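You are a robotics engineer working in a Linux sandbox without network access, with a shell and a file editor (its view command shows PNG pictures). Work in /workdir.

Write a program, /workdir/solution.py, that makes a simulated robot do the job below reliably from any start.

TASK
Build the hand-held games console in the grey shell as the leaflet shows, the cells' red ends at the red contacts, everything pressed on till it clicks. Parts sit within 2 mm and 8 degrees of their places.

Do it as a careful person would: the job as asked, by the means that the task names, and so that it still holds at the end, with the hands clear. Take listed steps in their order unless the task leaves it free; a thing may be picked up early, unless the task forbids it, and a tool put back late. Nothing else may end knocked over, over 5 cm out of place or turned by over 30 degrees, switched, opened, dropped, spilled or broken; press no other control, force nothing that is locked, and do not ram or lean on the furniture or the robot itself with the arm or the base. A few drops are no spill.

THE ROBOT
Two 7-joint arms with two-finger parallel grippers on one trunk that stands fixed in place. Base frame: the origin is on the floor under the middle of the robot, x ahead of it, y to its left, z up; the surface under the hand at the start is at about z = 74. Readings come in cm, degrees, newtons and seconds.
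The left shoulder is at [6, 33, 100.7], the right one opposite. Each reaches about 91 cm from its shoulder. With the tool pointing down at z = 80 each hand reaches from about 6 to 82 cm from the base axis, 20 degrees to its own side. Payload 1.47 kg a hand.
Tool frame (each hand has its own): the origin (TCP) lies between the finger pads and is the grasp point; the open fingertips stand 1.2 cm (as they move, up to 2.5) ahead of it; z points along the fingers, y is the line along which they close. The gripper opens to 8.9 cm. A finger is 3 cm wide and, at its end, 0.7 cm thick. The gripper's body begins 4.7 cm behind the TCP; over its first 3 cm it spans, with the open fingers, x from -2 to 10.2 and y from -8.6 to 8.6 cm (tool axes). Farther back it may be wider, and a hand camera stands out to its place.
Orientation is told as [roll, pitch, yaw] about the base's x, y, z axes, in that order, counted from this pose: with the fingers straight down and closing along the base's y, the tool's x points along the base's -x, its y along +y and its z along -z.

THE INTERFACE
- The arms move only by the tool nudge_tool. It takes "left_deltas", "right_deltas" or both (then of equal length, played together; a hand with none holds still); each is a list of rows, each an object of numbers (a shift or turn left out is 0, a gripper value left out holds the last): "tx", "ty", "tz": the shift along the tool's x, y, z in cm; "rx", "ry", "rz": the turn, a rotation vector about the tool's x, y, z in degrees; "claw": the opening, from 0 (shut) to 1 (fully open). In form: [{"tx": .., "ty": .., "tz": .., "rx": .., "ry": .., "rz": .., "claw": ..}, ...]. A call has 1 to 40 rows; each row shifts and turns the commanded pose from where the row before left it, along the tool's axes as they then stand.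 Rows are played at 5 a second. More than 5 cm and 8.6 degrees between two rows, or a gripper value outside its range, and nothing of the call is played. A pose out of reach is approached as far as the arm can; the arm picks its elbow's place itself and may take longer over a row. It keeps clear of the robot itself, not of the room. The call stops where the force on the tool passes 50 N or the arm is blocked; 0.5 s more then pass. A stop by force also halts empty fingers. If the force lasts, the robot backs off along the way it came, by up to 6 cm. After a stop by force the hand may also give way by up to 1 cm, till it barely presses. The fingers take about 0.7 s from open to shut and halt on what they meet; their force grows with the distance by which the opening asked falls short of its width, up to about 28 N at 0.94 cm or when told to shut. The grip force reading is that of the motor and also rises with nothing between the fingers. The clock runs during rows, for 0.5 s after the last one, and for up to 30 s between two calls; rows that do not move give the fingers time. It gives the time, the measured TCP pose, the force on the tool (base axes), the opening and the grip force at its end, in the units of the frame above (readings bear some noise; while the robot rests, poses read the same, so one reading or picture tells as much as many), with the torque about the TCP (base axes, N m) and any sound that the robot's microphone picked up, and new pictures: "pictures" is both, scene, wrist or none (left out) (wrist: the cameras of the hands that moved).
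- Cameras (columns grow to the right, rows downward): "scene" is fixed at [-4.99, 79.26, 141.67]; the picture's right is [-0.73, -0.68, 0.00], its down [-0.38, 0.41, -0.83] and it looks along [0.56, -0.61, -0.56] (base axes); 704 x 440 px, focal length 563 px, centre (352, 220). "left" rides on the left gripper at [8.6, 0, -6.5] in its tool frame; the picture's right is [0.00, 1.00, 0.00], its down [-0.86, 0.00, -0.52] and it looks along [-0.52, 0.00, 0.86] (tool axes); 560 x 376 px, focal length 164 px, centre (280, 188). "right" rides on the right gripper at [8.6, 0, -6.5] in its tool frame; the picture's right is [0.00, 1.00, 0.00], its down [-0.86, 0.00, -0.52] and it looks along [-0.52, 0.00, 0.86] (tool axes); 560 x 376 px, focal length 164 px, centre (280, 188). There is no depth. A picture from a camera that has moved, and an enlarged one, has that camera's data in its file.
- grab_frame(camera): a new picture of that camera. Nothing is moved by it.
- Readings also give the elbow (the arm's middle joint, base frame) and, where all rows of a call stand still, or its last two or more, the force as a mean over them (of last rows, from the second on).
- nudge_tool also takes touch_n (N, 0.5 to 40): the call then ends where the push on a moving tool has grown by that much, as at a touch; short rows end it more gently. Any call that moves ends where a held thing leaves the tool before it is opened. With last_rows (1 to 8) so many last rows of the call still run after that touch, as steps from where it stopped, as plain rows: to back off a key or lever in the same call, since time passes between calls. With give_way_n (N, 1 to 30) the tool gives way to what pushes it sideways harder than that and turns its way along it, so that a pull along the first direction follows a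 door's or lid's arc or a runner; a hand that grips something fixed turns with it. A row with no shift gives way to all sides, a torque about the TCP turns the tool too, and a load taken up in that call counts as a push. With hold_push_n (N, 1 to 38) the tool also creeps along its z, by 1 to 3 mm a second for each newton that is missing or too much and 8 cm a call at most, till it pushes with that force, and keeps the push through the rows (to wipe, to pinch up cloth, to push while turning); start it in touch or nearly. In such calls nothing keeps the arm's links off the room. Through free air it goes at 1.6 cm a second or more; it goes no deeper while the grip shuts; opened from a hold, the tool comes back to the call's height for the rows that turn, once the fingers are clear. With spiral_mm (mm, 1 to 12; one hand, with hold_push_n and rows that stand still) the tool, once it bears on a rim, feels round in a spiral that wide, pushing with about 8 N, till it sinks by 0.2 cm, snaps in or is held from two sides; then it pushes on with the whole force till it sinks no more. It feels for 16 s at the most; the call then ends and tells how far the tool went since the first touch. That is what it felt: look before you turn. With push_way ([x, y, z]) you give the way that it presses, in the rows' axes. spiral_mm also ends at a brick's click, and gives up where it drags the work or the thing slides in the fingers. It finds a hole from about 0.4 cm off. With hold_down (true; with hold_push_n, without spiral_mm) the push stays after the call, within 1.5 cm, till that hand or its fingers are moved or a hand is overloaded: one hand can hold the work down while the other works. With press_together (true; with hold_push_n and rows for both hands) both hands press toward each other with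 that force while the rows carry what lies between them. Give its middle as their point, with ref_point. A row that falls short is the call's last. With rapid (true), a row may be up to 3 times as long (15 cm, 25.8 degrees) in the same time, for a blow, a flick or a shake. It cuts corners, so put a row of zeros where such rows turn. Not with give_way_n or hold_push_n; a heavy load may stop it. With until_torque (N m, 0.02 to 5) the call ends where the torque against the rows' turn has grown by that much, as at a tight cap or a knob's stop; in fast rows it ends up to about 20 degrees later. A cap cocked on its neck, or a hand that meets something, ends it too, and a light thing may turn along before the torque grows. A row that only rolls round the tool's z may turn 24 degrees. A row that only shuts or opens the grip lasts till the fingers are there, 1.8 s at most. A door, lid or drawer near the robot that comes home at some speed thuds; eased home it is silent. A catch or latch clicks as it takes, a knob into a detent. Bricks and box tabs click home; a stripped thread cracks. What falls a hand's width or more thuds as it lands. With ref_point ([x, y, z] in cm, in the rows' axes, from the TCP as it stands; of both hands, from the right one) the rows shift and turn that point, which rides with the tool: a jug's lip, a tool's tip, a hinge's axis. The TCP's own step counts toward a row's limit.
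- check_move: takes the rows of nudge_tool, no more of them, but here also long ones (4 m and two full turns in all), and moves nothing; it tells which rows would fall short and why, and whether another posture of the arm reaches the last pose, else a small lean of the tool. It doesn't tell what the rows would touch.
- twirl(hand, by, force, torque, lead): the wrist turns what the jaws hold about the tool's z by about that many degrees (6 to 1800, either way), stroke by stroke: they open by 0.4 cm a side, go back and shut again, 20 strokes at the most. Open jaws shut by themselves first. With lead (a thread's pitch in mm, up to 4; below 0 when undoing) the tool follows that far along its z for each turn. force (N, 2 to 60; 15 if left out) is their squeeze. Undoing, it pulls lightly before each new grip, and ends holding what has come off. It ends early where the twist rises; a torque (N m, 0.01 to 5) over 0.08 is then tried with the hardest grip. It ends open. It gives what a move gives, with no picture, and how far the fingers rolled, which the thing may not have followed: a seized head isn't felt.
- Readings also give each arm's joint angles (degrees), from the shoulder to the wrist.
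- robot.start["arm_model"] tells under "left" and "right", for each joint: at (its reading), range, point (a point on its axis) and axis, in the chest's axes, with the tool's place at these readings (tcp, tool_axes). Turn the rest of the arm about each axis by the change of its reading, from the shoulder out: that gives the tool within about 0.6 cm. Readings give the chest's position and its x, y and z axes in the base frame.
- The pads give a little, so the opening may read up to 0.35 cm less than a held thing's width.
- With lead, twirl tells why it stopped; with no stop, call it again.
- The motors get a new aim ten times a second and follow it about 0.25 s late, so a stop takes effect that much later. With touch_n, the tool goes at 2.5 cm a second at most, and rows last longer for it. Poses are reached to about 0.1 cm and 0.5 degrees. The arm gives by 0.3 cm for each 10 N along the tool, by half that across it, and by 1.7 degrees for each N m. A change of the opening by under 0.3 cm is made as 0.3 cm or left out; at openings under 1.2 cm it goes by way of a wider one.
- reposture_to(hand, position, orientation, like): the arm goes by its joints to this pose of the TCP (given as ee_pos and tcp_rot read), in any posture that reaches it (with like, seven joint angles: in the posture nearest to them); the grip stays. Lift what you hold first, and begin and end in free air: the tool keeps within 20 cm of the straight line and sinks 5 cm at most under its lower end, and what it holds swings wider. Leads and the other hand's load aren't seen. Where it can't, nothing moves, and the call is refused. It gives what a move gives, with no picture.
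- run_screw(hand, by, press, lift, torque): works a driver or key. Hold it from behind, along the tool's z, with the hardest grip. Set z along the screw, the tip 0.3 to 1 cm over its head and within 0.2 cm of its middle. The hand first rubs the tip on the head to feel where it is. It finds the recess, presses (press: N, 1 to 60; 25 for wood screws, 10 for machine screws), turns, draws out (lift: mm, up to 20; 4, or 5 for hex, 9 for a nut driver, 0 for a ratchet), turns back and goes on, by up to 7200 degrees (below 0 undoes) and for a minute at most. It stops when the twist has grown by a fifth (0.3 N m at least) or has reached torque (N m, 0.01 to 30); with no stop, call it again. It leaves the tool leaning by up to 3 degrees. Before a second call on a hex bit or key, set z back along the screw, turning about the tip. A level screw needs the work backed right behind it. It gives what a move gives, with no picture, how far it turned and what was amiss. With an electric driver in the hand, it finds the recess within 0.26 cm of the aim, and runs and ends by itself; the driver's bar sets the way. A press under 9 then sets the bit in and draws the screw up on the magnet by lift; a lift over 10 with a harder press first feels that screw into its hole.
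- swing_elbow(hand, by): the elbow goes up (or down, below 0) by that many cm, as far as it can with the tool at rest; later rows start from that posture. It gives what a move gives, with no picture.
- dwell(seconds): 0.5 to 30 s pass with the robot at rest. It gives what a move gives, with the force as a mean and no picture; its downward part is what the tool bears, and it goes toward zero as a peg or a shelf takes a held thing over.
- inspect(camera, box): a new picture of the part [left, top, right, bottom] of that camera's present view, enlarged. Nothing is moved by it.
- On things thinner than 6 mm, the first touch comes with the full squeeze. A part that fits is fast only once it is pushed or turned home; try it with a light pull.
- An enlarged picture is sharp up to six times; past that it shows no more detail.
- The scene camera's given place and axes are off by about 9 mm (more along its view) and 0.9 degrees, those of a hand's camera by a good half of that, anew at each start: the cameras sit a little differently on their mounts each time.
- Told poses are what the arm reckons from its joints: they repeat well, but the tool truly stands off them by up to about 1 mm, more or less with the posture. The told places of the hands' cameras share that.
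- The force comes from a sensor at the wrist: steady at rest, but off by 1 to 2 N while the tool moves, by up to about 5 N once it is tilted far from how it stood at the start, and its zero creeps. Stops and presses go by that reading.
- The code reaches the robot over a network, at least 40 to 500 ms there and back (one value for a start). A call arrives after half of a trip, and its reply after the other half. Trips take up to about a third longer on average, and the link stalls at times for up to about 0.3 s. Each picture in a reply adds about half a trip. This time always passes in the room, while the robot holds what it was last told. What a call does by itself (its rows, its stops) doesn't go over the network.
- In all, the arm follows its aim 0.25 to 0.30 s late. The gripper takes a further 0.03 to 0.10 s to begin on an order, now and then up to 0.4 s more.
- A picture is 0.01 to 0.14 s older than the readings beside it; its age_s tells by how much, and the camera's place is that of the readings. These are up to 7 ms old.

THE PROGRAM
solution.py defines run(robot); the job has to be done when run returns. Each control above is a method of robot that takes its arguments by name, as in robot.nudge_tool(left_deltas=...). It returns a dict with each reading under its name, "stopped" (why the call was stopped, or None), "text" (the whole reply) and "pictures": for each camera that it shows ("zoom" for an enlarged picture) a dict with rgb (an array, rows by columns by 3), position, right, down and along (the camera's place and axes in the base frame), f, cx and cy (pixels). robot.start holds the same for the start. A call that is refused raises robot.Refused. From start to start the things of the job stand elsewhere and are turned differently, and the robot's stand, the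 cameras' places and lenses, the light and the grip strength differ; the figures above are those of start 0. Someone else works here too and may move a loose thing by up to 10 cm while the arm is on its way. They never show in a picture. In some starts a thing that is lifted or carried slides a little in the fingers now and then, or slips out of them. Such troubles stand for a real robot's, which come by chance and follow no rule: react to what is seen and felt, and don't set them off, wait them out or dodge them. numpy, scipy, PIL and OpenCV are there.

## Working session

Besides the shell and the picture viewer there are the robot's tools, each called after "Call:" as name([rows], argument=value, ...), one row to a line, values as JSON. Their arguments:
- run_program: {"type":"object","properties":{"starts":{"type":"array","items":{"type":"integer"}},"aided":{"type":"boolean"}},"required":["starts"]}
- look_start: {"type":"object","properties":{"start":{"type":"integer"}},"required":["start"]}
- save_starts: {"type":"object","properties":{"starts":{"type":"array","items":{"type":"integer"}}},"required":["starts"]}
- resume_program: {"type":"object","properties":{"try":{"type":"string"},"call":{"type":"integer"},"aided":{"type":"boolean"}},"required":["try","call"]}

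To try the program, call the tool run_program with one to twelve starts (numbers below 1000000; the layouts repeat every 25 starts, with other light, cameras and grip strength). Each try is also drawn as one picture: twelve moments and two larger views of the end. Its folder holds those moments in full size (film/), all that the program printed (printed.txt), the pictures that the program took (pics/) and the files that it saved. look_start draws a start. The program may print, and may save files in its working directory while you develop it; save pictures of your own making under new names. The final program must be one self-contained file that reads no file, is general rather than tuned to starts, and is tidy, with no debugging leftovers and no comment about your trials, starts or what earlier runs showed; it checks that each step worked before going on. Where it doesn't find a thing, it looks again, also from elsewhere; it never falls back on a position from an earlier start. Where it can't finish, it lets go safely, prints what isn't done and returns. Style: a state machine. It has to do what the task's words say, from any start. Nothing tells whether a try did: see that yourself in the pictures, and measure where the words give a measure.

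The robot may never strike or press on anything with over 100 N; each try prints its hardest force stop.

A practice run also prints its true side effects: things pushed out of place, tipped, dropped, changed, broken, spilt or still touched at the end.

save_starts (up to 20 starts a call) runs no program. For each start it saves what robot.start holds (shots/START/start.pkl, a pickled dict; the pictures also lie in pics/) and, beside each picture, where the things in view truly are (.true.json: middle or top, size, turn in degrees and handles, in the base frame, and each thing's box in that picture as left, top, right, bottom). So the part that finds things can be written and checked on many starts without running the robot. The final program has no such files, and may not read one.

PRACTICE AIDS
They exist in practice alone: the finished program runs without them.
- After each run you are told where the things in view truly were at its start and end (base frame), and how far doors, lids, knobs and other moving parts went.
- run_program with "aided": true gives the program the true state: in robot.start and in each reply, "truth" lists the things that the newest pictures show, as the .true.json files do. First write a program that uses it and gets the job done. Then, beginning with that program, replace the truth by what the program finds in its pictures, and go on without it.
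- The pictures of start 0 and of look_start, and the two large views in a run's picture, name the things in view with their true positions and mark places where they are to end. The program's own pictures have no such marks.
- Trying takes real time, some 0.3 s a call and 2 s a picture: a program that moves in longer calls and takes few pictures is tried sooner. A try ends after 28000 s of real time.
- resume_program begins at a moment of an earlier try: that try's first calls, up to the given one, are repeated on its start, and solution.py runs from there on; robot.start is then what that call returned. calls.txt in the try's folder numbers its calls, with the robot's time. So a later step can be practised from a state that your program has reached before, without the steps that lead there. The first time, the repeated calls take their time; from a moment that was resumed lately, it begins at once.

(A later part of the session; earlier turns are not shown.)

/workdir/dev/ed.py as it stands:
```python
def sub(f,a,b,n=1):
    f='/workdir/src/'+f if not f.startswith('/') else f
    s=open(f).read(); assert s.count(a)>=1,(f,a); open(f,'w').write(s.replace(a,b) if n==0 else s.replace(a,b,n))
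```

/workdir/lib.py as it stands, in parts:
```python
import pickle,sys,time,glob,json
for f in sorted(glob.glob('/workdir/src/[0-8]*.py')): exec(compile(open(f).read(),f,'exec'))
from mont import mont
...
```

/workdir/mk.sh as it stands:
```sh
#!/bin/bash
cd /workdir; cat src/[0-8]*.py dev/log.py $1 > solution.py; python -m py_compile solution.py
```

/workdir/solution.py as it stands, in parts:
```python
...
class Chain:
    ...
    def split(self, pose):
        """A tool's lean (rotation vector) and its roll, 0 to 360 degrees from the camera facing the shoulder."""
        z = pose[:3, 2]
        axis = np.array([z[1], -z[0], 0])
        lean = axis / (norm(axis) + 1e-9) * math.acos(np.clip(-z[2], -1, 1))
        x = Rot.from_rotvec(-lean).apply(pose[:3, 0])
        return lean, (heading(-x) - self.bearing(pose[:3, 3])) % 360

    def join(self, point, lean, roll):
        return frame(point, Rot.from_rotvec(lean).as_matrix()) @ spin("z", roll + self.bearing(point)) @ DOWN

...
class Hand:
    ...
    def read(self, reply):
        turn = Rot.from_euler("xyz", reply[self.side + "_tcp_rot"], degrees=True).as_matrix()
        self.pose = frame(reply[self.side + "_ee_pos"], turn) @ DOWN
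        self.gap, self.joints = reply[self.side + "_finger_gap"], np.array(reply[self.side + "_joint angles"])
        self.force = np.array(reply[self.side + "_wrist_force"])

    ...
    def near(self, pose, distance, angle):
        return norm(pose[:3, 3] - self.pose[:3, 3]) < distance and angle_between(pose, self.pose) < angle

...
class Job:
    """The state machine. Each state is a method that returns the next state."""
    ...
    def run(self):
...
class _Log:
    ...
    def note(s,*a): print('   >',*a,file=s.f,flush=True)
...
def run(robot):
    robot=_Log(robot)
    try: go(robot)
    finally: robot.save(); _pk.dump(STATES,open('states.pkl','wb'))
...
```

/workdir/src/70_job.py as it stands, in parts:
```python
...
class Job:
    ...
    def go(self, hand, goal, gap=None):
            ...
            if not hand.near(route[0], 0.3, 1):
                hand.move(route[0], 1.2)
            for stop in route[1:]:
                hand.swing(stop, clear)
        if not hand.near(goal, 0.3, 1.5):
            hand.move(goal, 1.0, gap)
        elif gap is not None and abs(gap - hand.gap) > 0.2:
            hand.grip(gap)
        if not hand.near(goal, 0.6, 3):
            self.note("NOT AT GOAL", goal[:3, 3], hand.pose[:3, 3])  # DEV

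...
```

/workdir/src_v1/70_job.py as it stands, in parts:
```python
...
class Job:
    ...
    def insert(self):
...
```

```bash
cd /workdir; cat src/40_fit.py src/45_find.py
```

```text
# ---------------------------------------------------------------- pictures and edge fitting

class View:
    """A picture with its camera pose (axes: right, down, along)."""

    def __init__(self, picture, correction=np.eye(4)):
        axes = np.array([picture["right"], picture["down"], picture["along"]]).T
        self.told = frame(picture["position"], Rot.from_matrix(axes).as_matrix())
        self.pose = self.told @ correction
        self.f, self.centre = picture["f"], np.array([picture["cx"], picture["cy"]]) - 0.5
        self.rgb = picture["rgb"]
        self.size = np.array(self.rgb.shape[1::-1])
        r, g, b = np.log(cv2.GaussianBlur(self.rgb.astype("f"), (0, 0), 0.8) + 12).transpose(2, 0, 1)
        self.tones = np.dstack([(r + g + b) / 3, 2.5 * (g - r), 2.5 * (g - b)])
        self.grain = max(float(np.median(norm(self.tones[2::3, 2::3] - self.tones[2::3, :-2:3], axis=2))) / 2, 0.004)
        self.blinds, self.table, self.labels = [], None, None

    def project(self, points):
        v = (points - self.pose[:3, 3]) @ self.pose[:3, :3]
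        return v[..., :2] / np.maximum(v[..., 2:], 0.1) * self.f + self.centre, v[..., 2]

    def shows(self, points, blinds=(), margin=3):
        uv, depth = self.project(points)
        ok = (depth > 1) & (uv > margin).all(1) & (uv < self.size - 1 - margin).all(1)
        for body, pose in [*self.blinds, *blinds]:
            if ok.any():
                back = inv(pose)
                ok[ok] = ~body.hides(carry(back, points[ok]), carry(back, self.pose[:3, 3]))
        return ok


class Edges:
    """How strong an edge the picture has across each visible edge point of a body."""

    def __init__(self, view, body, pose, reach, blinds=()):
        rows = body.edges(carry(inv(pose), view.pose[:3, 3]))
        points = carry(pose, rows[:, :3])
        ok = view.shows(points, [(body, pose), *blinds])
        self.rows, self.points = rows[ok], points[ok]
        self.count = len(self.points)
        if not self.count:
            return
        self.uv, depth = view.project(self.points)
        along = view.project(self.points + 0.01 * self.rows[:, 3:6] @ pose[:3, :3].T)[0] - self.uv
        along /= norm(along, axis=1)[:, None] + 1e-9
        self.normal = along[:, ::-1] * (1, -1)
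        slope = np.c_[self.normal * view.f, -(self.normal * (self.uv - view.centre)).sum(1)] / depth[:, None]
        self.slope = slope @ view.pose[:3, :3].T
        self.scale = float(np.median(norm(self.slope, axis=1)))
        self.half = int(np.clip(reach * self.scale, 5, 120))
        line = self.uv[:, None] + np.arange(-self.half - 2, self.half + 3)[:, None] * self.normal[:, None]
        profile = 0
        for side in (-3, -1.5, 0, 1.5, 3):
            at = (line + side * min(1, self.scale / 25) * along[:, None]).astype("f")
            profile = profile + cv2.remap(view.tones, at, None, cv2.INTER_LINEAR, borderMode=cv2.BORDER_REPLICATE) / 5
        rise = norm(profile[:, 2:] - profile[:, :-2], axis=2) / 2
        a, b, c = rise[:, :-2], rise[:, 1:-1], rise[:, 2:]
        self.strength = (b >= a) * (b > c) * b ** 2 / (b ** 2 + (2.5 * view.grain) ** 2)
        self.strength *= np.sqrt(b / (ndimage.maximum_filter1d(b, 9, axis=1) + 1e-9))
        self.strength[b < 1.3 * view.grain] = 0
        self.offset = np.arange(-self.half, self.half + 1) + (a - c) / np.minimum(2 * (a - 2 * b + c), -1e-9)

    def jacobian(self, pivot):
        """Pixels that each point moves across its edge for a small twist in the pivot's axes."""
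        axes = pivot[:3, :3]
        return np.c_[self.slope @ axes, np.cross(self.points - pivot[:3, 3], self.slope) @ axes]

    def match(self, moved, width):
        """Offset and weight of the likeliest edge for each point, once it has moved so far."""
        weight = self.strength * np.exp(-0.5 * ((self.offset - moved[:, None]) / width) ** 2)
        pick = np.arange(self.count), weight.argmax(1)
        return self.offset[pick], weight[pick]


def scan(terms, spans):
    """The twist on a grid within the spans that brings most points of the (edges, jacobian) terms onto edges."""
    travel = spans * np.sqrt((np.vstack([jacobian for _, jacobian in terms]) ** 2).mean(0))
    pitch = 2.0
    while np.prod(2 * np.round(travel / pitch) + 1) > 16000:
        pitch *= 1.15
    grid = np.array(list(itertools.product(*[np.arange(-n, n + 1) * s / max(n, 1)
                                             for s, n in zip(spans, np.round(travel / pitch))])), "f")
    k, score = np.arange(-int(2 * pitch), int(2 * pitch) + 1), 0
    for edges, jacobian in terms:
        every = max(1, edges.count * len(terms) // 260)
        near = ndimage.grey_dilation(edges.strength[::every], structure=-0.5 * (k[None] / pitch) ** 2, mode="constant")
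        near = np.pad(near - 0.7 * near.mean(1, keepdims=True), ((0, 0), (1, 1))).astype("f")
        index = (grid @ jacobian[::every].T.astype("f") + edges.half + 1.5).astype(np.int32).clip(0, near.shape[1] - 1)
        score = score + near.ravel()[index + np.arange(len(near), dtype=np.int32) * near.shape[1]].mean(1)
    return grid[score.argmax()].astype(float), pitch


def settle(terms, stiffness, bias, widths):
    """Robust least squares over (edges, jacobian) terms, held toward bias by the stiffness."""
    step = np.zeros(len(stiffness))
    for width in widths:
        A, b = np.diag(stiffness), stiffness * bias
        for edges, jacobian in terms:
            offset, weight = edges.match(jacobian @ step, width)
            A, b = A + (jacobian.T * weight) @ jacobian, b + jacobian.T @ (weight * offset)
        step = np.linalg.solve(A, b)
    return step


Fit = namedtuple("Fit", "pose score count")


def fit(views, body, pose, pivot, spans, slack, blinds=()):
    """Moves the body onto the pictures' edges, in the pivot's axes (cm and degrees).

    It is searched for within the spans; slack tells how far each way of moving is plausible.
    """
    def terms_at(place, axes, reach):
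        found = [Edges(view, body, place, reach, blinds) for view in views]
        return [(edges, edges.jacobian(axes)) for edges in found if edges.count >= 10]

    units = np.array([1, 1, 1, *[math.pi / 180] * 3])
    spans, stiffness = np.array(spans) * units, 4 / (np.array(slack) * units + 1e-6) ** 2
    terms = terms_at(pose, pivot, 1.3 * norm(spans[:3]) + 4 * norm(spans[3:]))
    if not terms:
        return Fit(pose, 0.0, 0)
    total, pitch = scan(terms, spans)
    for widths in ((pitch, pitch, 2.0, 1.5), (1.5, 1.2, 1.0, 1.0), ()):
        here = pivot @ twist(total)
        moved = here @ inv(pivot) @ pose
        terms = terms_at(moved, frame(here[:3, 3], pivot[:3, :3]), 3 * pitch / terms[0][0].scale)
        if not terms:
            return Fit(pose, 0.0, 0)
        total = total + settle(terms, stiffness, -total, widths)
    weights = np.concatenate([edges.match(np.zeros(edges.count), 1.2)[1] for edges, _ in terms])
    return Fit(moved, float(weights.mean()), len(weights))


# ---------------------------------------------------------------- finding parts by colour

# name, log(red / green), log(blue / green), log brightness (all against the table), spread of hue and of brightness
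SWATCHES = [("table", 0, 0, -0.1, 0.04, 0.7), ("table", 0.015, 0.015, -0.75, 0.04, 0.35),
            ("dark", 0.1, 0.125, -0.6, 0.045, 0.6), ("dark", 0.07, 0.08, -1.7, 0.08, 0.35), ("dark", 0.02, 0.26, -1.4, 0.07, 0.4),
            ("light", 0.135, 0.04, 0.2, 0.04, 0.45), ("light", 0.11, 0.08, 0.7, 0.04, 0.3), ("cream", 0.17, -0.06, 0.2, 0.04, 0.7),
            ("green", -0.2, -0.24, -0.7, 0.11, 0.7), ("green", -0.65, -0.45, -1, 0.18, 0.7),
            ("teal", -0.7, -0.02, -0.3, 0.17, 1), ("teal", -0.3, 0, -0.3, 0.08, 1),
            ("blue", -0.15, 0.65, -0.6, 0.2, 0.7), ("blue", 0, 0.38, -0.3, 0.1, 0.5),
            ("purple", 0.65, 0.95, -0.6, 0.22, 1), ("purple", 0.38, 0.5, -0.4, 0.12, 1),
            ("red", 1.15, 0.02, -0.5, 0.22, 1), ("red", 0.58, 0.05, -0.5, 0.12, 1),
            ("yellow", 0.31, -1.15, -0.2, 0.2, 1), ("yellow", 0.26, -0.55, -0.1, 0.11, 1),
            ("orange", 0.8, -1.05, -0.5, 0.2, 1), ("orange", 0.6, -0.5, -0.4, 0.13, 1)]
COLOURS = sorted({swatch[0] for swatch in SWATCHES}) + ["unseen"]
TABLE, UNSEEN = COLOURS.index("table"), COLOURS.index("unseen")


def hues(view):
    r, g, b = np.log(cv2.GaussianBlur(view.rgb.astype("f"), (0, 0), 1.0) + 6).transpose(2, 0, 1)
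    return np.dstack([r - g, b - g, (r + g + b) / 3])


def table_hue(view):
    """The commonest colour of a picture that shows mostly table."""
    pixels = hues(view)[::3, ::3].reshape(-1, 3)
    for width in (0.1, 0.04):
        pixels = pixels[norm(pixels[:, :2] - np.median(pixels[:, :2], 0), axis=1) < width]
    return np.median(pixels, 0)


def colour_labels(view):
    h = hues(view) - view.table.astype("f")
    plain = h[..., 2][norm(h[..., :2], axis=2) < 0.04]
    if plain.size > 5000:
        h[..., 2] -= np.median(plain)
    cost = [((h[..., 0] - u) ** 2 + (h[..., 1] - v) ** 2) / spread ** 2 + ((h[..., 2] - light) / span) ** 2 + 1.5 * math.log(spread)
            for _, u, v, light, spread, span in SWATCHES]
    return np.array([COLOURS.index(swatch[0]) for swatch in SWATCHES], "u1")[np.argmin(cost, 0)]


class Grid:
    """Square cells on a level plane; arrays over it are indexed by y, then x."""

    def __init__(self, low, high, pitch, z):
        self.low, self.pitch, self.z = np.array(low, float), pitch, z
        self.shape = tuple(np.ceil((np.array(high) - low) / pitch).astype(int)[::-1] + 1)

    def place(self, iy, ix):
        return np.stack([self.low[0] + self.pitch * ix, self.low[1] + self.pitch * iy, self.z + 0.0 * ix], -1)

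    def cell(self, points):
        index = np.round((points[..., :2] - self.low) / self.pitch).astype(int)
        return index[..., 1].clip(0, self.shape[0] - 1), index[..., 0].clip(0, self.shape[1] - 1)

    def colours(self, view):
        if view.labels is None:
            view.labels = colour_labels(view)
        points = self.place(*np.indices(self.shape)).reshape(-1, 3)
        ok = view.shows(points, margin=0)
        u, v = view.project(points[ok])[0].round().astype(int).T
        labels = np.full(len(points), UNSEEN, "u1")
        labels[ok] = view.labels[v, u]
        return labels.reshape(self.shape)

    def draw(self, kind, pose, eye):
        """The part's patches of paint, numbered from 1, as this eye sees them against the plane."""
        canvas = np.zeros(self.shape, "u1")
        for k, (_, patches) in enumerate(kind.paint, 1):
            for patch in patches:
                p = carry(pose, patch) - eye
                flat = eye[:2] + p[:, :2] * (self.z - eye[2]) / p[:, 2:]
                cv2.fillConvexPoly(canvas, cv2.convexHull(((flat - self.low) / self.pitch * 16).astype(np.int32)), k, shift=4)
        return canvas


def among(labels, colours):
    return np.isin(labels, [COLOURS.index(c) for c in colours]).astype("f")


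def grown(mask, cells):
    return cv2.dilate(mask.astype("u1"), cv2.getStructuringElement(cv2.MORPH_ELLIPSE, (2 * cells + 1,) * 2)) > 0


def blobs(view, grid, labels, kind, stance):
    """Places that hold about as much of the part's main colour as the part would."""
    reach = norm(carry(kind.stances[stance], kind.hull)[:, :2], axis=1).max()
    sigma = 0.6 * reach / grid.pitch
    probe = Grid((-3 * reach,) * 2, (3 * reach,) * 2, grid.pitch, 0)
    expected = cv2.GaussianBlur((probe.draw(kind, kind.stances[stance], np.array([0, 0, 25.0])) == 1).astype("f"), (0, 0), sigma).max()
    share = cv2.GaussianBlur(among(labels, kind.paint[0][0]), (0, 0), sigma, borderType=cv2.BORDER_CONSTANT) / expected
    peaks = (share == ndimage.maximum_filter(share, int(2 * sigma) + 1)) & (share > 0.3) & (share < min(2, 0.97 / expected))
    return [grid.place(*at) for at in np.argwhere(peaks)]


def match(view, kind, poses, window):
    """For each of these poses of the part, how well its colours can fit within the window, and the shift that it takes."""
    eye, hull = view.pose[:3, 3], np.array([carry(pose, kind.hull) for pose in poses]).reshape(-1, 3)
    level = (hull[:, 2].min() + hull[:, 2].max()) / 2
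    flat = eye[:2] + (hull[:, :2] - eye[:2]) * (level - eye[2]) / (hull[:, 2:] - eye[2])
    pitch = max(0.07, kind.radius / 36)
    low, high, n = flat.min(0) - 6 * pitch, flat.max(0) + 6 * pitch, int(window / pitch)
    stamp = Grid(low, high, pitch, level)
    labels = Grid(low - n * pitch, high + (n + 1e-6) * pitch, pitch, level).colours(view)
    masks = [among(labels, colours) + np.float32(0.55) * (labels == UNSEEN) for colours, _ in kind.paint]
    masks.insert(0, (1 + among(labels, ["table"]) - among(labels, kind.paint[0][0][:1])) / 2)
    found = []
    for pose in poses:
        canvas = stamp.draw(kind, pose, eye)
        regions = [grown(canvas, 5) & ~grown(canvas, 1)] + [canvas == k for k in range(1, len(masks))]
        weights = np.sqrt([region.sum() for region in regions])
        score = sum(w * np.log(cv2.matchTemplate(mask, region.astype("f"), cv2.TM_CCORR).clip(0, None) / w ** 2 + 0.03)
                    for mask, region, w in zip(masks, regions, weights) if w) / weights.sum()
        iy, ix = np.unravel_index(score.argmax(), score.shape)
        found.append((math.exp(score.max()), shift((ix - n) * pitch, (iy - n) * pitch)))
    return found


def placings(view, kind, stance, spot, window, least=0.55):
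    """The one or two places and turns near the spot at which the part's colours fit best."""
    turns = np.arange(0, kind.period(stance) or 1, 6 if kind.radius > 8 else 10)
    bases = [frame(spot) @ spin("z", turn) for turn in turns]
    scores, moves = zip(*match(view, kind, [base @ kind.stances[stance] for base in bases], window))
    order = np.argsort(scores)[::-1]
    rivals = [k for k in order if abs(wrap(turns[k] - turns[order[0]])) > 60 and scores[k] > 0.93 * scores[order[0]]]
    return [moves[k] @ bases[k] for k in [order[0]] + rivals[:1] if scores[k] > least]


Sighting = namedtuple("Sighting", "score kind stance base edge")


def trace(view, kind, stance, base):
    """Fits the part's edges as it rests about on this base, and rates the outcome by edges and colours."""
    rest, turn = kind.stances[stance], 6 if kind.period(stance) else 0
    span = 0.9 if kind is KINDS["cell"] else 0.3
    found = fit([view], kind.body, base @ rest, base, (span, 0.3, 0, 0, 0, turn), (1, 1, 0, 0, 0, 2 * turn))
    score = match(view, kind, [found.pose], 0.15)[0][0] * found.score ** 0.25
    return Sighting(score, kind, stance, found.pose @ inv(rest), found.score)


def sightings(view, looks, table, low=(15, -60), high=(105, 66)):
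    """Everything in the picture that looks like one of these (kind, stance) pairs on the table."""
    grid = Grid(low, high, 0.25, table + 1)
    labels = grid.colours(view)
    rows, columns = np.nonzero(labels != UNSEEN)
    if not len(rows):
        return []
    grid = Grid(grid.place(rows.min(), columns.min())[:2], high, grid.pitch, grid.z)
    labels, seen = labels[rows.min():rows.max() + 1, columns.min():columns.max() + 1], []
    eye = view.pose[:3, 3]
    for kind, stance in looks:
        middle = table + carry(kind.stances[stance], kind.hull)[:, 2].max() / 2
        for seed in blobs(view, grid, labels, kind, stance):
            spot = np.r_[eye[:2] + (seed[:2] - eye[:2]) * (middle - eye[2]) / (seed[2] - eye[2]), table]
            seen += [trace(view, kind, stance, base) for base in placings(view, kind, stance, spot, 0.7 + 0.35 * kind.radius)]
    return seen


SLANTS = [np.eye(4)] + [spin("z", way) @ spin("y", slant) @ spin("z", -way) for slant in (14, 29, 46) for way in range(0, 360, 45)]


def crossing(eyes, points):
    """The point nearest to the rays from the eyes through the points, and how far it misses them."""
    rays = (points - eyes) / norm(points - eyes, axis=1)[:, None]
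    across = np.eye(3) - rays[:, :, None] * rays[:, None]
    point = np.linalg.solve(across.sum(0), np.einsum("kij,kj->i", across, eyes))
    return point, norm(np.einsum("kij,kj->ki", across, point - eyes), axis=1).max()


def middles(views, kind, stance, spot):
    """Places round the spot, on the table or up to a few cm above it, at which two pictures show the part's main colour."""
    grid = Grid(spot[:2] - 14, spot[:2] + 14, 0.25, spot[2] + 3)
    eyes = np.array([view.pose[:3, 3] for view in views])
    seeds = [blobs(view, grid, grid.colours(view), kind, stance) for view in views]
    crossings = [crossing(eyes, np.array(pair)) for pair in itertools.product(*seeds)]
    return [point for point, miss in crossings if miss < 0.4 + 0.2 * kind.radius and -3 < point[2] - spot[2] < 9]


def perchings(views, kind, stance, middle):
    """The likeliest bases, at any slant, for the part with its middle about here, from its colours in two pictures."""
    rest, eyes = kind.stances[stance], np.array([view.pose[:3, 3] for view in views])
    below = shift(z=-carry(rest, kind.hull)[:, 2].max() / 2)
    turns = [slant @ spin("z", turn) @ below for slant in SLANTS for turn in range(0, kind.period(stance) or 1, 15)]
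    matches = zip(*[match(view, kind, [frame(middle) @ turn @ rest for turn in turns], 0.7 + 0.35 * kind.radius) for view in views])
    guesses = []
    for turn, found in zip(turns, matches):
        point, miss = crossing(eyes, np.array([middle + move[:3, 3] for _, move in found]))
        guesses.append((np.mean([score for score, _ in found]) - miss / 10, frame(point) @ turn))
    bases = [base for _, base in sorted(guesses, key=lambda guess: -guess[0])]
    return bases[:10] + [base for base in bases[10:] if base[2, 2] > 0.99][:2]


def trace_aloft(views, kind, pose):
    """Fits the part's edges in two pictures, free in all ways, and rates the outcome by edges and colours."""
    for spans in ((0.4, 0.4, 0.5, 8, 8, 8), (0.15, 0.15, 0.2, 3, 3, 3)):
        found = fit(views, kind.body, pose, frame(carry(pose, kind.hull).mean(0)), spans, (1, 1, 1, 15, 15, 15))
        pose = found.pose
    score = np.mean([match(view, kind, [pose], 0.15)[0][0] for view in views]) * found.score
    return Sighting(score, kind, *kind.standing(pose), found.score)
```

```bash
cd /workdir; cat src/50_arm.py dev/log.py dev/torture.py; cat tl.sh sl.sh
```

```text
# ---------------------------------------------------------------- arms

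DOWN = spin("y", 180)
MOUNT = frame((8.6, 0, -6.5), Rot.from_matrix([[0, -0.856, -0.517], [1, 0, 0], [0, -0.517, 0.856]]).as_matrix())
SIDEWAYS = spin("x", 90)
FULL_GAP, WRIST = 8.89, 26.9


def tip_reach(gap):
    """How far the fingertips stand ahead of the TCP at this opening."""
    return math.sqrt(5.5 ** 2 - (gap / 2 - 0.9) ** 2) - 3.05


def finger_pair(gap, layers, **options):
    """Both fingers in SIDEWAYS axes, from layers of (half width, set-back, length, corner, inner, outer, edges)."""
    prisms = []
    for half, back, length, corner, inner, outer, edges in layers:
        plan = 0, tip_reach(gap) - back - length / 2, half, length / 2, corner
        prisms += [Prism(*plan, gap / 2 + inner, gap / 2 + outer, edges),
                   Prism(*plan, -gap / 2 - outer, -gap / 2 - inner, edges.translate(str.maketrans("tb", "bt")))]
    return Body(prisms, **options)


def finger_outline(gap):
    return finger_pair(gap, [(1.465, 0.11, 6, 0.35, 0.01, 0.21, "bs"), (1.594, 0, 6, 0.4, 0.21, 0.704, "tbs"),
                             (0.807, 0.78, 6, 0.65, 0.704, 1.393, "ts")],
                       step=0.15, keep=lambda rows: rows[:, 1] > tip_reach(gap) - 3.6)


def gripper_blind(gap):
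    return finger_pair(gap, [(1.7, 0, 6, 0.4, -0.06, 0.85, ""), (1, 0.7, 6, 0.5, 0, 1.55, ""), (2, 4.1, 6, 0, -0.3, 2.8, ""),
                             (2, 5.2, 6, 0, -2.5, 4.8, ""), (2.5, tip_reach(gap) + 4.2, 9, 0, -gap / 2, 9, "")])


class Chain:
    """Kinematics of one arm, kept with its elbow up and its third joint at the given swivel."""

    def __init__(self, model, chest, swivel):
        self.swivel = swivel
        self.zero = np.radians(model["at"])
        self.points = np.array(model["point"]) + chest
        self.axes = np.array(model["axis"]) / norm(model["axis"], axis=1)[:, None]
        self.cross = [np.cross(np.eye(3), a) for a in self.axes]
        self.home = frame(np.array(model["tcp"]) + chest, Rot.from_matrix(np.array(model["tool_axes"]).T).as_matrix())
        self.shoulder, self.sense = self.points[0], np.sign(self.axes[0, 2])

    def forward(self, joints):
        R, t, points, axes = np.eye(3), np.zeros(3), [], []
        for p, a, K, d in zip(self.points, self.axes, self.cross, np.radians(joints) - self.zero):
            points.append(R @ p + t)
            axes.append(R @ a)
            S = np.eye(3) + math.sin(d) * K + (1 - math.cos(d)) * K @ K
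            R, t = R @ S, t + R @ (p - S @ p)
        return frame(t, R) @ self.home, np.array(points), np.array(axes)

    def bearing(self, point):
        return heading(point - self.shoulder)

    def split(self, pose):
        """A tool's lean (rotation vector) and its roll, 0 to 360 degrees from the camera facing the shoulder."""
        z = pose[:3, 2]
        axis = np.array([z[1], -z[0], 0])
        lean = axis / (norm(axis) + 1e-9) * math.acos(np.clip(-z[2], -1, 1))
        x = Rot.from_rotvec(-lean).apply(pose[:3, 0])
        return lean, (heading(-x) - self.bearing(pose[:3, 3])) % 360

    def join(self, point, lean, roll):
        return frame(point, Rot.from_rotvec(lean).as_matrix()) @ spin("z", roll + self.bearing(point)) @ DOWN

    def within_reach(self, pose):
        """The pose, drawn toward the shoulder as far as the arm's length asks."""
        out = pose[:3, 3] - WRIST * pose[:3, 2] - self.shoulder
        excess = norm(out[:2]) - math.sqrt(71.5 ** 2 - out[2] ** 2)
        return shift(*-max(excess, 0) * out[:2] / norm(out[:2])) @ pose

    def solve(self, pose):
        roll = self.split(pose)[1]
        joints = np.array([self.sense * self.bearing(pose[:3, 3]), 25, self.swivel, 100, 0, 55, self.sense * (180 - roll)])
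        free = [0, 1, 3, 4, 5, 6]
        for _ in range(20):
            T, points, axes = self.forward(joints)
            error = np.r_[pose[:3, 3] - T[:3, 3], 20 * Rot.from_matrix(pose[:3, :3] @ T[:3, :3].T).as_rotvec()]
            if np.abs(error).max() < 0.05:
                return joints
            J = np.c_[np.cross(axes, T[:3, 3] - points), 20 * axes].T[:, free]
            step = np.degrees(np.linalg.solve(J.T @ J + 0.5 * np.eye(6), J.T @ error))
            joints[free] += step * min(1, 25 / np.abs(step).max())
        return None


class Mishap(Exception):
    """A move didn't end as it should."""


class Dropped(Mishap):
    """The held part has left the fingers."""


# What a hand holds: the part, its base in the tool's axes, and the opening of the fingers on it.
Load = namedtuple("Load", "thing base width")


class Hand:
    """One arm with its gripper and camera."""

    def __init__(self, robot, side):
        self.robot, self.side = robot, side
        self.chain = Chain(robot.start["arm_model"][side], np.array(robot.start["chest position"]), -12 if side == "right" else 0)
        self.read(robot.start)
        self.told_offset = robot.start["pictures"][side]["position"] - (self.pose @ MOUNT)[:3, 3]
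        self.correction, self.calibrated, self.table = np.eye(4), False, None
        self.load, self.clicked = None, False

    def read(self, reply):
        turn = Rot.from_euler("xyz", reply[self.side + "_tcp_rot"], degrees=True).as_matrix()
        self.pose = frame(reply[self.side + "_ee_pos"], turn) @ DOWN
        self.gap, self.joints = reply[self.side + "_finger_gap"], np.array(reply[self.side + "_joint angles"])
        self.force = np.array(reply[self.side + "_wrist_force"])

    def take(self, reply, feeling):
        """Reads the reply to a move; tells whether the move was cut short, which only one that feels its way may be."""
        self.read(reply)
        stopped = reply["stopped"] or ""
        self.clicked |= any(sound in reply.get("heard", "") for sound in ("snap", "click"))
        if self.load and ("left the tool" in stopped or self.gap < self.load.width - 0.6):
            raise Dropped(self.load.thing.name)
        if stopped and not feeling:
            raise Mishap(stopped)
        return bool(stopped)

    def play(self, rows, **feel):
        try:
            return any(self.take(self.robot.nudge_tool(**{self.side + "_deltas": rows[k:k + 40]}, **feel), bool(feel))
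                       for k in range(0, len(rows), 40))
        except self.robot.Refused as refusal:
            raise Mishap(str(refusal)) from refusal

    def line(self, start, goal, stride, turn=7.0):
        """Poses along a straight way, rolling the way round that the wrist allows."""
        (lean0, roll0), (lean1, roll1) = self.chain.split(start), self.chain.split(goal)
        if angle_between(start, goal) < 12:
            roll1 = roll0 + wrap(roll1 - roll0)
        p0, p1 = start[:3, 3], goal[:3, 3]
        swing = abs(roll1 - roll0 + self.chain.bearing(p1) - self.chain.bearing(p0))
        n = math.ceil(max(norm(p1 - p0) / stride, (swing + math.degrees(norm(lean1 - lean0))) / turn, 0.01))
        return [self.chain.join(p0 + t * (p1 - p0), lean0 + t * (lean1 - lean0), roll0 + t * (roll1 - roll0))
                for t in np.arange(1, n + 1) / n]

    def move(self, goal, stride=1.5, gap=None, **feel):
        """Goes straight to the pose; tells whether a touch ended the move."""
        poses, rows = [self.pose, *self.line(self.pose, goal, stride)], []
        for before, after in zip(poses, poses[1:]):
            step = inv(before) @ after
            values = np.r_[step[:3, 3], Rot.from_matrix(step[:3, :3]).as_rotvec(degrees=True)]
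            rows.append(dict(zip(("tx", "ty", "tz", "rx", "ry", "rz"), map(float, values))))
        if gap is not None:
            rows[0]["claw"] = min(1.0, gap / FULL_GAP)
        return self.play(rows, **feel)

    def swing(self, goal, clear, splits=3):
        """Goes to the pose by the joints, which keeps the elbow up, in as many legs as it takes to stay clear."""
        joints = self.chain.solve(goal)
        if joints is None:
            return self.move(goal, 3.0)
        way = (self.chain.forward(self.joints + t * (joints - self.joints))[0] for t in np.linspace(0, 1, 18)[1:-1])
        if splits and not all(map(clear, way)):
            line = self.line(self.pose, goal, 0.5)
            self.swing(line[len(line) // 2], clear, splits - 1)
            return self.swing(goal, clear, splits - 1)
        turn = Rot.from_matrix((goal @ DOWN)[:3, :3]).as_euler("xyz", degrees=True)
        try:
            reply = self.robot.reposture_to(hand=self.side, position=goal[:3, 3].tolist(), orientation=turn.tolist(), like=joints.tolist())
        except self.robot.Refused:
            return self.move(goal, 3.0)
        return self.take(reply, False)

    def near(self, pose, distance, angle):
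        return norm(pose[:3, 3] - self.pose[:3, 3]) < distance and angle_between(pose, self.pose) < angle

    def grip(self, gap):
        self.play([{"claw": min(1.0, gap / FULL_GAP)}])

    def push(self, force, **feel):
        self.play([{}] * 5, hold_push_n=force, **feel)

    def carried(self):
        """Where the held part is."""
        return self.pose @ self.load.base @ self.load.thing.rest

    def snap(self, box):
        picture = self.robot.inspect(camera=self.side, box=[float(v) for v in box])["pictures"]["zoom"]
        view = View(dict(picture, position=picture["position"] - self.told_offset), self.correction)
        self.pose = view.told @ inv(MOUNT)
        view.blinds, view.table = [(gripper_blind(self.gap), self.pose @ SIDEWAYS)], self.table
        self.robot.log.append(("view", self.side, (view.pose, self.pose, self.gap, self.table)))  # DEV
        return view

    def look(self, points, margin=0.0):
        """A picture enlarged to hold these points."""
        v = carry(inv(self.pose @ MOUNT @ self.correction), points)
        depth = np.maximum(v[:, 2:], 1)
        uv, pad = 164 * v[:, :2] / depth + (280, 188), 164 * margin / depth
        low, high = (uv - pad).min(0).clip(0, (560, 376)), (uv + pad).max(0).clip(0, (560, 376))
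        half = np.array([280, 188]) * max(((high - low) / (560, 376)).max(), 1 / 6)
        middle = ((low + high) / 2).clip(half, (560, 376) - half)
        return self.snap([*middle - half, *middle + half])

    def calibrate(self):
        """Finds how the camera sits on its mount from the outline of the open fingers."""
        view = self.snap((125, 140, 435, 348))
        view.blinds, pose = [], self.pose @ SIDEWAYS
        found = fit([view], finger_outline(self.gap), pose, view.pose, (1.8, 1.8, 1.8, 0, 0, 0), (2, 2, 2, 0.35, 0.35, 0.35))
        self.calibrated = found.score > 0.5
        if self.calibrated:
            self.correction = inv(view.told) @ pose @ inv(found.pose) @ view.pose

import pickle as _pk, time as _time, sys
class _Log:
    def __init__(s,r): s._r=r; s.start=r.start; s.Refused=r.Refused; s.n=0; s.log=[('start',{},r.start)]; s.t=0; s.f=open('calls.log','w')
    def __getattr__(s,name):
        def call(**k):
            t=_time.time()
            try: r=getattr(s._r,name)(**k)
            except s.Refused as e:
                print('#%d+ %s REFUSED %s %s'%(s.n,name,e,np.round(k.get('position',0),1)),file=s.f,flush=True); raise
            s.n+=1; s.log.append((name,k,r)); s.t=r.get('time',s.t)
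            h='left' if 'left_deltas' in k else 'right' if 'right_deltas' in k else k.get('hand')
            o={a:(round(b,2) if isinstance(b,float) else b) for a,b in k.items() if 'deltas' not in a and a not in('position','like','orientation','box','hand')}
            m='#%d t%.1f %s %s'%(s.n,s.t,name[:5],o or '')
            if h and h+'_ee_pos' in r:
                std=('time','left_','right_','chest','left joints','right joints','stops so far','truth')
                m+=' %s n%d %s %s F%s g%.2f/%.0f J3 %.0f J7 %.0f'%(h[0],len(k.get(h+'_deltas',[])),r[h+'_ee_pos'],r[h+'_tcp_rot'],r[h+'_wrist_force'],r[h+'_finger_gap'],r[h+'_grasp_force'],r[h+'_joint angles'][2],r[h+'_joint angles'][6])
                m+=' '+' | '.join(l for l in r['text'].split('\n') if not l.startswith(std))
            print(m,'rt%.1f'%(_time.time()-t),file=s.f,flush=True)
            return r
        return call
    def note(s,*a): print('   >',*a,file=s.f,flush=True)
    def save(s): _pk.dump(s.log,open('log.pkl','wb'))
np.set_printoptions(precision=2,suppress=True,linewidth=170)
STATES={}
def run(robot):
    robot=_Log(robot)
    try: go(robot)
    finally: robot.save(); _pk.dump(STATES,open('states.pkl','wb'))
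def show(T): return '[%.2f %.2f %.2f | %.1f %.1f %.1f]'%(*T[:3,3],*Rot.from_matrix(T[:3,:3]).as_rotvec(degrees=True))
def dump(job):
    b=job.bench
    return dict(hands=[(h.correction,h.table,h.told_offset) for h in job.hands],things=[(t.stance,t.base,t.fixed,t.lost,t.stances) for t in b.things],relief=b.relief.astype('f2'),inland=b.inland.astype('f2'),n=len(job.steps),shell=job.shell_set)
_choose=Job.choose
def _c(job):
    r=job.hands[0].robot; STATES[r.n]=dump(job); r.note('choose at',r.n); return _choose(job)
Job.choose=_c
def resumed(robot,run,call):
    d='/workdir/runs/%s/'%run; S=_pk.load(open(d+'states.pkl','rb'))[call]; start=_pk.load(open(d+'log.pkl','rb'))[0][2]
    now=robot.start; robot.start=start; job=Job(robot); b=job.bench; robot.n=call
    for h,x in zip(job.hands,S['hands']): h.correction,h.table,h.told_offset=x; h.calibrated=True; h.play([{}])
    for t,x in zip(b.things,S['things']): t.stance,t.base,t.fixed,t.lost,t.stances=x
    b.relief,b.inland=S['relief'].astype(float),S['inland'].astype(float); job.steps=STEPS[len(STEPS)-S['n']:]; job.shell_set=S['shell']
    survey=job.survey
    def first(): job.survey=survey; return job.choose
    job.survey=first
    return job
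def torture(job,rng,skip=()):
    done=set(); align=job.align; fall=job.note_fall; robot=job.hands[0].robot; err=[0,0]
    def al():
        t=job.steps[0].title; hand=job.hand
        if t in done or t in skip: return align()
        done.add(t); mode=rng.random()
        if mode<0.5:
            job.go(hand,shift(*rng.normal(0,0.12,2),job.steps[0].entry+rng.choice([1,2.5]))@job.seated_tool()); err[:]=0,0
        else:
            f=job.bench.fence(None)[0]; T=job.seated_tool()
            while True:
                p=carry(job.bench.shell.base,[rng.uniform(-12.5,12.5),rng.uniform(-5.5,5.5),0])
                G=frame(np.r_[p[:2],T[2,3]-job.seat()[2,3]+f[7]+1.0])@spin('z',rng.uniform(-40,40))@frame(turn=T[:3,:3])
                if job.planner.strain(hand,G)<3: break
            job.go(hand,G); err[:]=rng.uniform(-2.5,2.5,2)
        job.note('TORTURE DROP',t,'seat' if mode<0.5 else 'any',show(inv(job.bench.shell.base)@hand.carried()))
        L=hand.load; hand.load=None; hand.grip(hand.gap+0.7); hand.play([{}]*3); hand.load=L
        raise Dropped(t)
    def fa():
        r=fall(); job.thing.base=shift(*err)@job.thing.base; err[:]=0,0; return r
    job.align=al; job.note_fall=fa
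    search=job.search
    def se():
        r=search()
        for n,k,rep in robot.log[::-1][:3]:
            if n=='inspect':
                for t in rep.get('truth') or []:
                    if job.thing.name in t['name'] or job.thing.name=='pad' and 'pad' in t['name']: job.note('TRUTH',t['name'],t['centre'],t['yaw'],t['tilt'],t['foot_top_z'])
                break
        return r
    job.search=se
    staging=job.planner.staging; raked=set()
    def st(thing,seatings):
        if thing.name in('orange','cream','screen','main','shell') and thing.name not in raked and job.planner.raking(thing):
            raked.add(thing.name); return None
        return staging(thing,seatings)
    job.planner.staging=st
    press=job.press
    def pr():
        if not job.steps[0].clicks and HARD:
            job.hand.push(38); job.report('push 38'); job.hand.play([{}]*10,hold_push_n=38); job.report('push 38')
        return press()
    job.press=pr
    return job
def go(robot):
    rng=np.random.default_rng(int(robot.start['left_ee_pos'][0]*100)+SEED)
    torture(Job(robot),rng,SKIP).run()
SEED=0; HARD=False; SKIP=("left cell","right cell","main board","computer module")
#!/bin/bash
# tl.sh RUN START : notes only
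f=$(ls -d runs/$(printf %03d $1)_start$2)/calls.log
grep -E "^   >|heard" $f | grep -vE "> (held|shell|push|low|touch|choose|set down|after) " | sed -n '/=====/,$p' | sed -e 's/np.float64//g' -e 's/^#\([0-9]*\) .*heard:\([^|]*\) rt.*/#\1 \2/' | cut -c1-${3:-170}
#!/bin/bash
# sl.sh RUN START [from-pattern] : short log
f=$(ls -d runs/$(printf %03d $1)_start$2)/calls.log
sed -e 's/ nudge / /' -e 's/stopped in row \([0-9]*\) ([a-z]* hand): the force on the tool changed by as much as was asked.*pose is now the measured one/TOUCH\1/' -e "s/{'rapid': True}/rapid/" -e 's/ J3 -\?[0-4] / /' -e 's/ rt[0-9.]*$//' -e "s/[{}',]//g" -e 's/; the commanded pose is now the measured one//' $f | grep -v ' inspe '
```

```bash
cd /workdir; cat > fin.sh <<'EOF'
#!/bin/bash
# final build: src without DEV lines
cd /workdir; (cat src/[0-8]*.py | grep -v '# DEV$' | cat -s | python -c "
import sys,re
s=sys.stdin.read()
s=re.sub(r'\n\n(?=(def |class |# ---))',r'\n\n\n',s)
print(s,end='')" ; printf '\n\ndef run(robot):\n    Job(robot).run()\n') > solution.py; python -m py_compile solution.py; python -m pyflakes solution.py 2>/dev/null; wc solution.py
EOF
chmod +x fin.sh
cat > fin.py <<'EOF'
import glob,re
s=''.join(open(f).read() for f in sorted(glob.glob('/workdir/src/[0-8]*.py')))
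s='\n'.join(l for l in s.split('\n') if not l.endswith('# DEV'))
s=re.sub(r'\n\n\n(?=    )','\n\n',s)
s=s.rstrip('\n')+'\n\n\ndef run(robot):\n    Job(robot).run()\n'
open('/workdir/solution.py','w').write(s); compile(s,'solution.py','exec'); print(len(s.split('\n')),'lines')
EOF
rm fin.sh; python - <<'EOF'
import sys; sys.path.insert(0,'dev')
from ed import sub
print(open('dev/ed.py').read())
EOF
python fin.py; grep -n "note\|DEV\|sys\." solution.py; python -m pyflakes solution.py
```

```text
def sub(f,a,b,n=1):
    f='/workdir/src/'+f if not f.startswith('/') else f
    s=open(f).read(); assert s.count(a)>=1,(f,a); open(f,'w').write(s.replace(a,b) if n==0 else s.replace(a,b,n))

1273:                state = self.note_fall
1430:    def note_fall(self):Traceback (most recent call last):
  File "/workdir/fin.py", line 6, in <module>
    open('/workdir/solution.py','w').write(s); compile(s,'solution.py','exec'); print(len(s.split('\n')),'lines')
                                               ~~~~~~~^^^^^^^^^^^^^^^^^^^^^^^^
  File "solution.py", line 1317
    def park(self, hand):
IndentationError: expected an indented block after 'if' statement on line 1315
python3.13: No module named pyflakes
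```

```bash
cd /workdir; python - <<'EOF'
import sys; sys.path.insert(0,'dev')
from ed import sub
sub('70_job.py',"        if not hand.near(goal, 0.6, 3):\n            self.note(\"NOT AT","        if not hand.near(goal, 0.6, 3):  # DEV\n            self.note(\"NOT AT")
EOF
python fin.py; grep -n "DEV\|sys\." solution.py; cp solution.py fallback_v2.py
```

```text
1682 lines
```

Call:
run_program(starts=[2,5,8], aided=false)

```text
start 2: the program ran to its end; ended at 697 s after 443 calls; force stops 0; side effects: none; picture: runs/015_start2/film.png
truly, at the start (base frame, cm): grey console shell middle [69.1, 6.9, 75.4], turned 162.0 degrees; green main board middle [67.7, 22.8, 74.4], turned -43.0 degrees; white key board middle [47.7, 17.5, 75.3], turned -135.0 degrees; purple key board middle [51.5, -0.6, 75.3], turned -6.0 degrees; teal lithium cell middle [66.1, 40.9, 74.9], turned -179.0 degrees; teal lithium cell middle [57.1, 29.3, 75.3], turned -88.0 degrees; blue computer module middle [80.7, -25.2, 74.7], turned 148.0 degrees; black direction pad middle [74.7, 34.5, 74.9], turned 141.0 degrees; red button middle [47.1, -8.5, 74.7], turned 172.0 degrees; yellow button middle [44.6, -19.7, 74.7], turned -92.0 degrees; orange grip cover middle [82.8, 33.9, 75.0], turned 179.0 degrees; cream grip cover middle [65.9, -24.1, 75.0], turned 48.0 degrees; black screen cover middle [65.0, -10.0, 75.0], turned 105.0 degrees; grey thumb cap middle [48.8, 33.1, 74.8], turned 166.0 degrees; grey thumb cap middle [56.2, -12.7, 74.8], turned -104.0 degrees; cream cell rest middle [57.0, 31.5, 74.5], turned -88.0 degrees
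truly, at the end (base frame, cm): grey console shell middle [39.9, 1.1, 75.4], turned 80.0 degrees; green main board middle [38.2, 1.4, 76.7], turned 80.0 degrees; white key board middle [38.4, -7.3, 77.6], turned 80.0 degrees; purple key board middle [41.4, 9.5, 77.6], turned 80.0 degrees; teal lithium cell middle [38.4, -7.2, 75.2], turned 80.0 degrees; teal lithium cell middle [41.4, 9.5, 75.2], turned 80.0 degrees; blue computer module middle [38.2, 1.4, 77.2], turned 80.0 degrees; black direction pad middle [39.9, -7.6, 77.7], turned 79.0 degrees; red button middle [42.2, 10.3, 77.7], turned 77.0 degrees; yellow button middle [43.3, 8.3, 77.7], turned -15.0 degrees; orange grip cover middle [38.4, -7.2, 77.3], turned 79.0 degrees; cream grip cover middle [41.4, 9.5, 77.3], turned 80.0 degrees; black screen cover middle [38.2, 1.4, 77.3], turned 80.0 degrees; grey thumb cap middle [39.2, 9.9, 79.1], turned 52.0 degrees; grey thumb cap middle [36.2, -6.9, 79.1], turned -85.0 degrees; cream cell rest middle [57.0, 31.5, 74.5], turned -88.0 degrees
The console is built.

start 5: the program ran to its end; ended at 718 s after 421 calls; force stops 0; side effects: none; picture: runs/015_start5/film.png
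truly, at the start (base frame, cm): grey console shell middle [55.6, 14.8, 75.4], turned 172.0 degrees; green main board middle [64.0, 30.0, 74.4], turned -75.0 degrees; white key board middle [59.1, -1.3, 75.3], turned -155.0 degrees; purple key board middle [50.8, -26.5, 75.3], turned 171.0 degrees; teal lithium cell middle [38.6, 38.5, 74.9], turned 78.0 degrees; teal lithium cell middle [37.4, 28.5, 74.9], turned -77.0 degrees; blue computer module middle [42.5, 1.3, 74.7], turned -121.0 degrees; black direction pad middle [48.8, 28.6, 74.9], turned -58.0 degrees; red button middle [65.8, -8.2, 74.7], turned -25.0 degrees; yellow button middle [69.7, -9.4, 74.7], turned -156.0 degrees; orange grip cover middle [69.7, 50.4, 75.0], turned 18.0 degrees; cream grip cover middle [47.4, -9.8, 75.0], turned 163.0 degrees; black screen cover middle [70.2, 0.5, 75.0], turned -78.0 degrees; grey thumb cap middle [67.6, 39.6, 74.8], turned 15.0 degrees; grey thumb cap middle [59.5, -34.0, 74.8], turned -130.0 degrees; cream cell rest middle [53.8, 37.0, 74.5], turned -90.0 degrees
truly, at the end (base frame, cm): grey console shell middle [46.2, 12.8, 75.4], turned 179.0 degrees; green main board middle [46.1, 11.2, 76.7], turned 179.0 degrees; white key board middle [54.6, 12.7, 77.6], turned 179.0 degrees; purple key board middle [37.7, 12.9, 77.6], turned 179.0 degrees; teal lithium cell middle [37.7, 13.0, 75.2], turned 180.0 degrees; teal lithium cell middle [54.7, 12.7, 75.2], turned 178.0 degrees; blue computer module middle [46.1, 11.2, 77.2], turned 179.0 degrees; black direction pad middle [54.7, 14.3, 77.7], turned -91.0 degrees; red button middle [36.8, 13.7, 77.7], turned -3.0 degrees; yellow button middle [38.6, 15.0, 77.7], turned -9.0 degrees; orange grip cover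 middle [54.7, 12.7, 77.3], turned 179.0 degrees; cream grip cover middle [37.7, 13.0, 77.3], turned 179.0 degrees; black screen cover middle [46.1, 11.1, 77.3], turned -1.0 degrees; grey thumb cap middle [54.6, 10.5, 79.1], turned -13.0 degrees; grey thumb cap middle [37.6, 10.7, 79.1], turned -146.0 degrees; cream cell rest middle [53.8, 37.0, 74.5], turned -90.0 degrees
The console is built.

start 8: the program ran to its end; ended at 652 s after 441 calls; force stops 0; side effects: none; picture: runs/015_start8/film.png
truly, at the start (base frame, cm): grey console shell middle [61.2, 6.6, 75.4], turned -89.0 degrees; green main board middle [66.6, 25.5, 74.4], turned -51.0 degrees; white key board middle [73.5, 7.4, 75.3], turned -15.0 degrees; purple key board middle [44.9, -10.7, 75.3], turned -138.0 degrees; teal lithium cell middle [58.2, 42.3, 75.3], turned -90.0 degrees; teal lithium cell middle [53.5, 27.1, 74.9], turned 146.0 degrees; blue computer module middle [66.8, -10.3, 74.7], turned 160.0 degrees; black direction pad middle [39.6, 25.6, 74.9], turned -94.0 degrees; red button middle [47.4, 8.7, 74.7], turned -146.0 degrees; yellow button middle [52.8, 15.7, 74.7], turned -127.0 degrees; orange grip cover middle [84.1, 39.8, 75.0], turned -48.0 degrees; cream grip cover middle [63.6, -27.2, 75.0], turned 135.0 degrees; black screen cover middle [47.2, -27.8, 75.0], turned -141.0 degrees; grey thumb cap middle [73.2, -5.3, 74.8], turned -7.0 degrees; grey thumb cap middle [80.8, -17.4, 74.8], turned -68.0 degrees; cream cell rest middle [58.2, 40.1, 74.5], turned -90.0 degrees
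truly, at the end (base frame, cm): grey console shell middle [44.4, 1.0, 75.4], turned -10.0 degrees; green main board middle [44.7, 2.6, 76.7], turned -10.0 degrees; white key board middle [36.0, 2.3, 77.6], turned -10.0 degrees; purple key board middle [52.7, -0.5, 77.6], turned -10.0 degrees; teal lithium cell middle [52.8, -0.4, 75.2], turned -10.0 degrees; teal lithium cell middle [36.0, 2.4, 75.2], turned -9.0 degrees; blue computer module middle [44.7, 2.6, 77.2], turned -10.0 degrees; black direction pad middle [35.7, 0.8, 77.7], turned -100.0 degrees; red button middle [53.5, -1.3, 77.7], turned 38.0 degrees; yellow button middle [51.5, -2.4, 77.7], turned -14.0 degrees; orange grip cover middle [36.0, 2.4, 77.3], turned -10.0 degrees; cream grip cover middle [52.8, -0.4, 77.3], turned -10.0 degrees; black screen cover middle [44.7, 2.6, 77.3], turned 170.0 degrees; grey thumb cap middle [36.4, 4.5, 79.1], turned 118.0 degrees; grey thumb cap middle [53.1, 1.7, 79.1], turned -138.0 degrees; cream cell rest middle [58.2, 40.2, 74.5], turned -90.0 degrees
The console is built.
```

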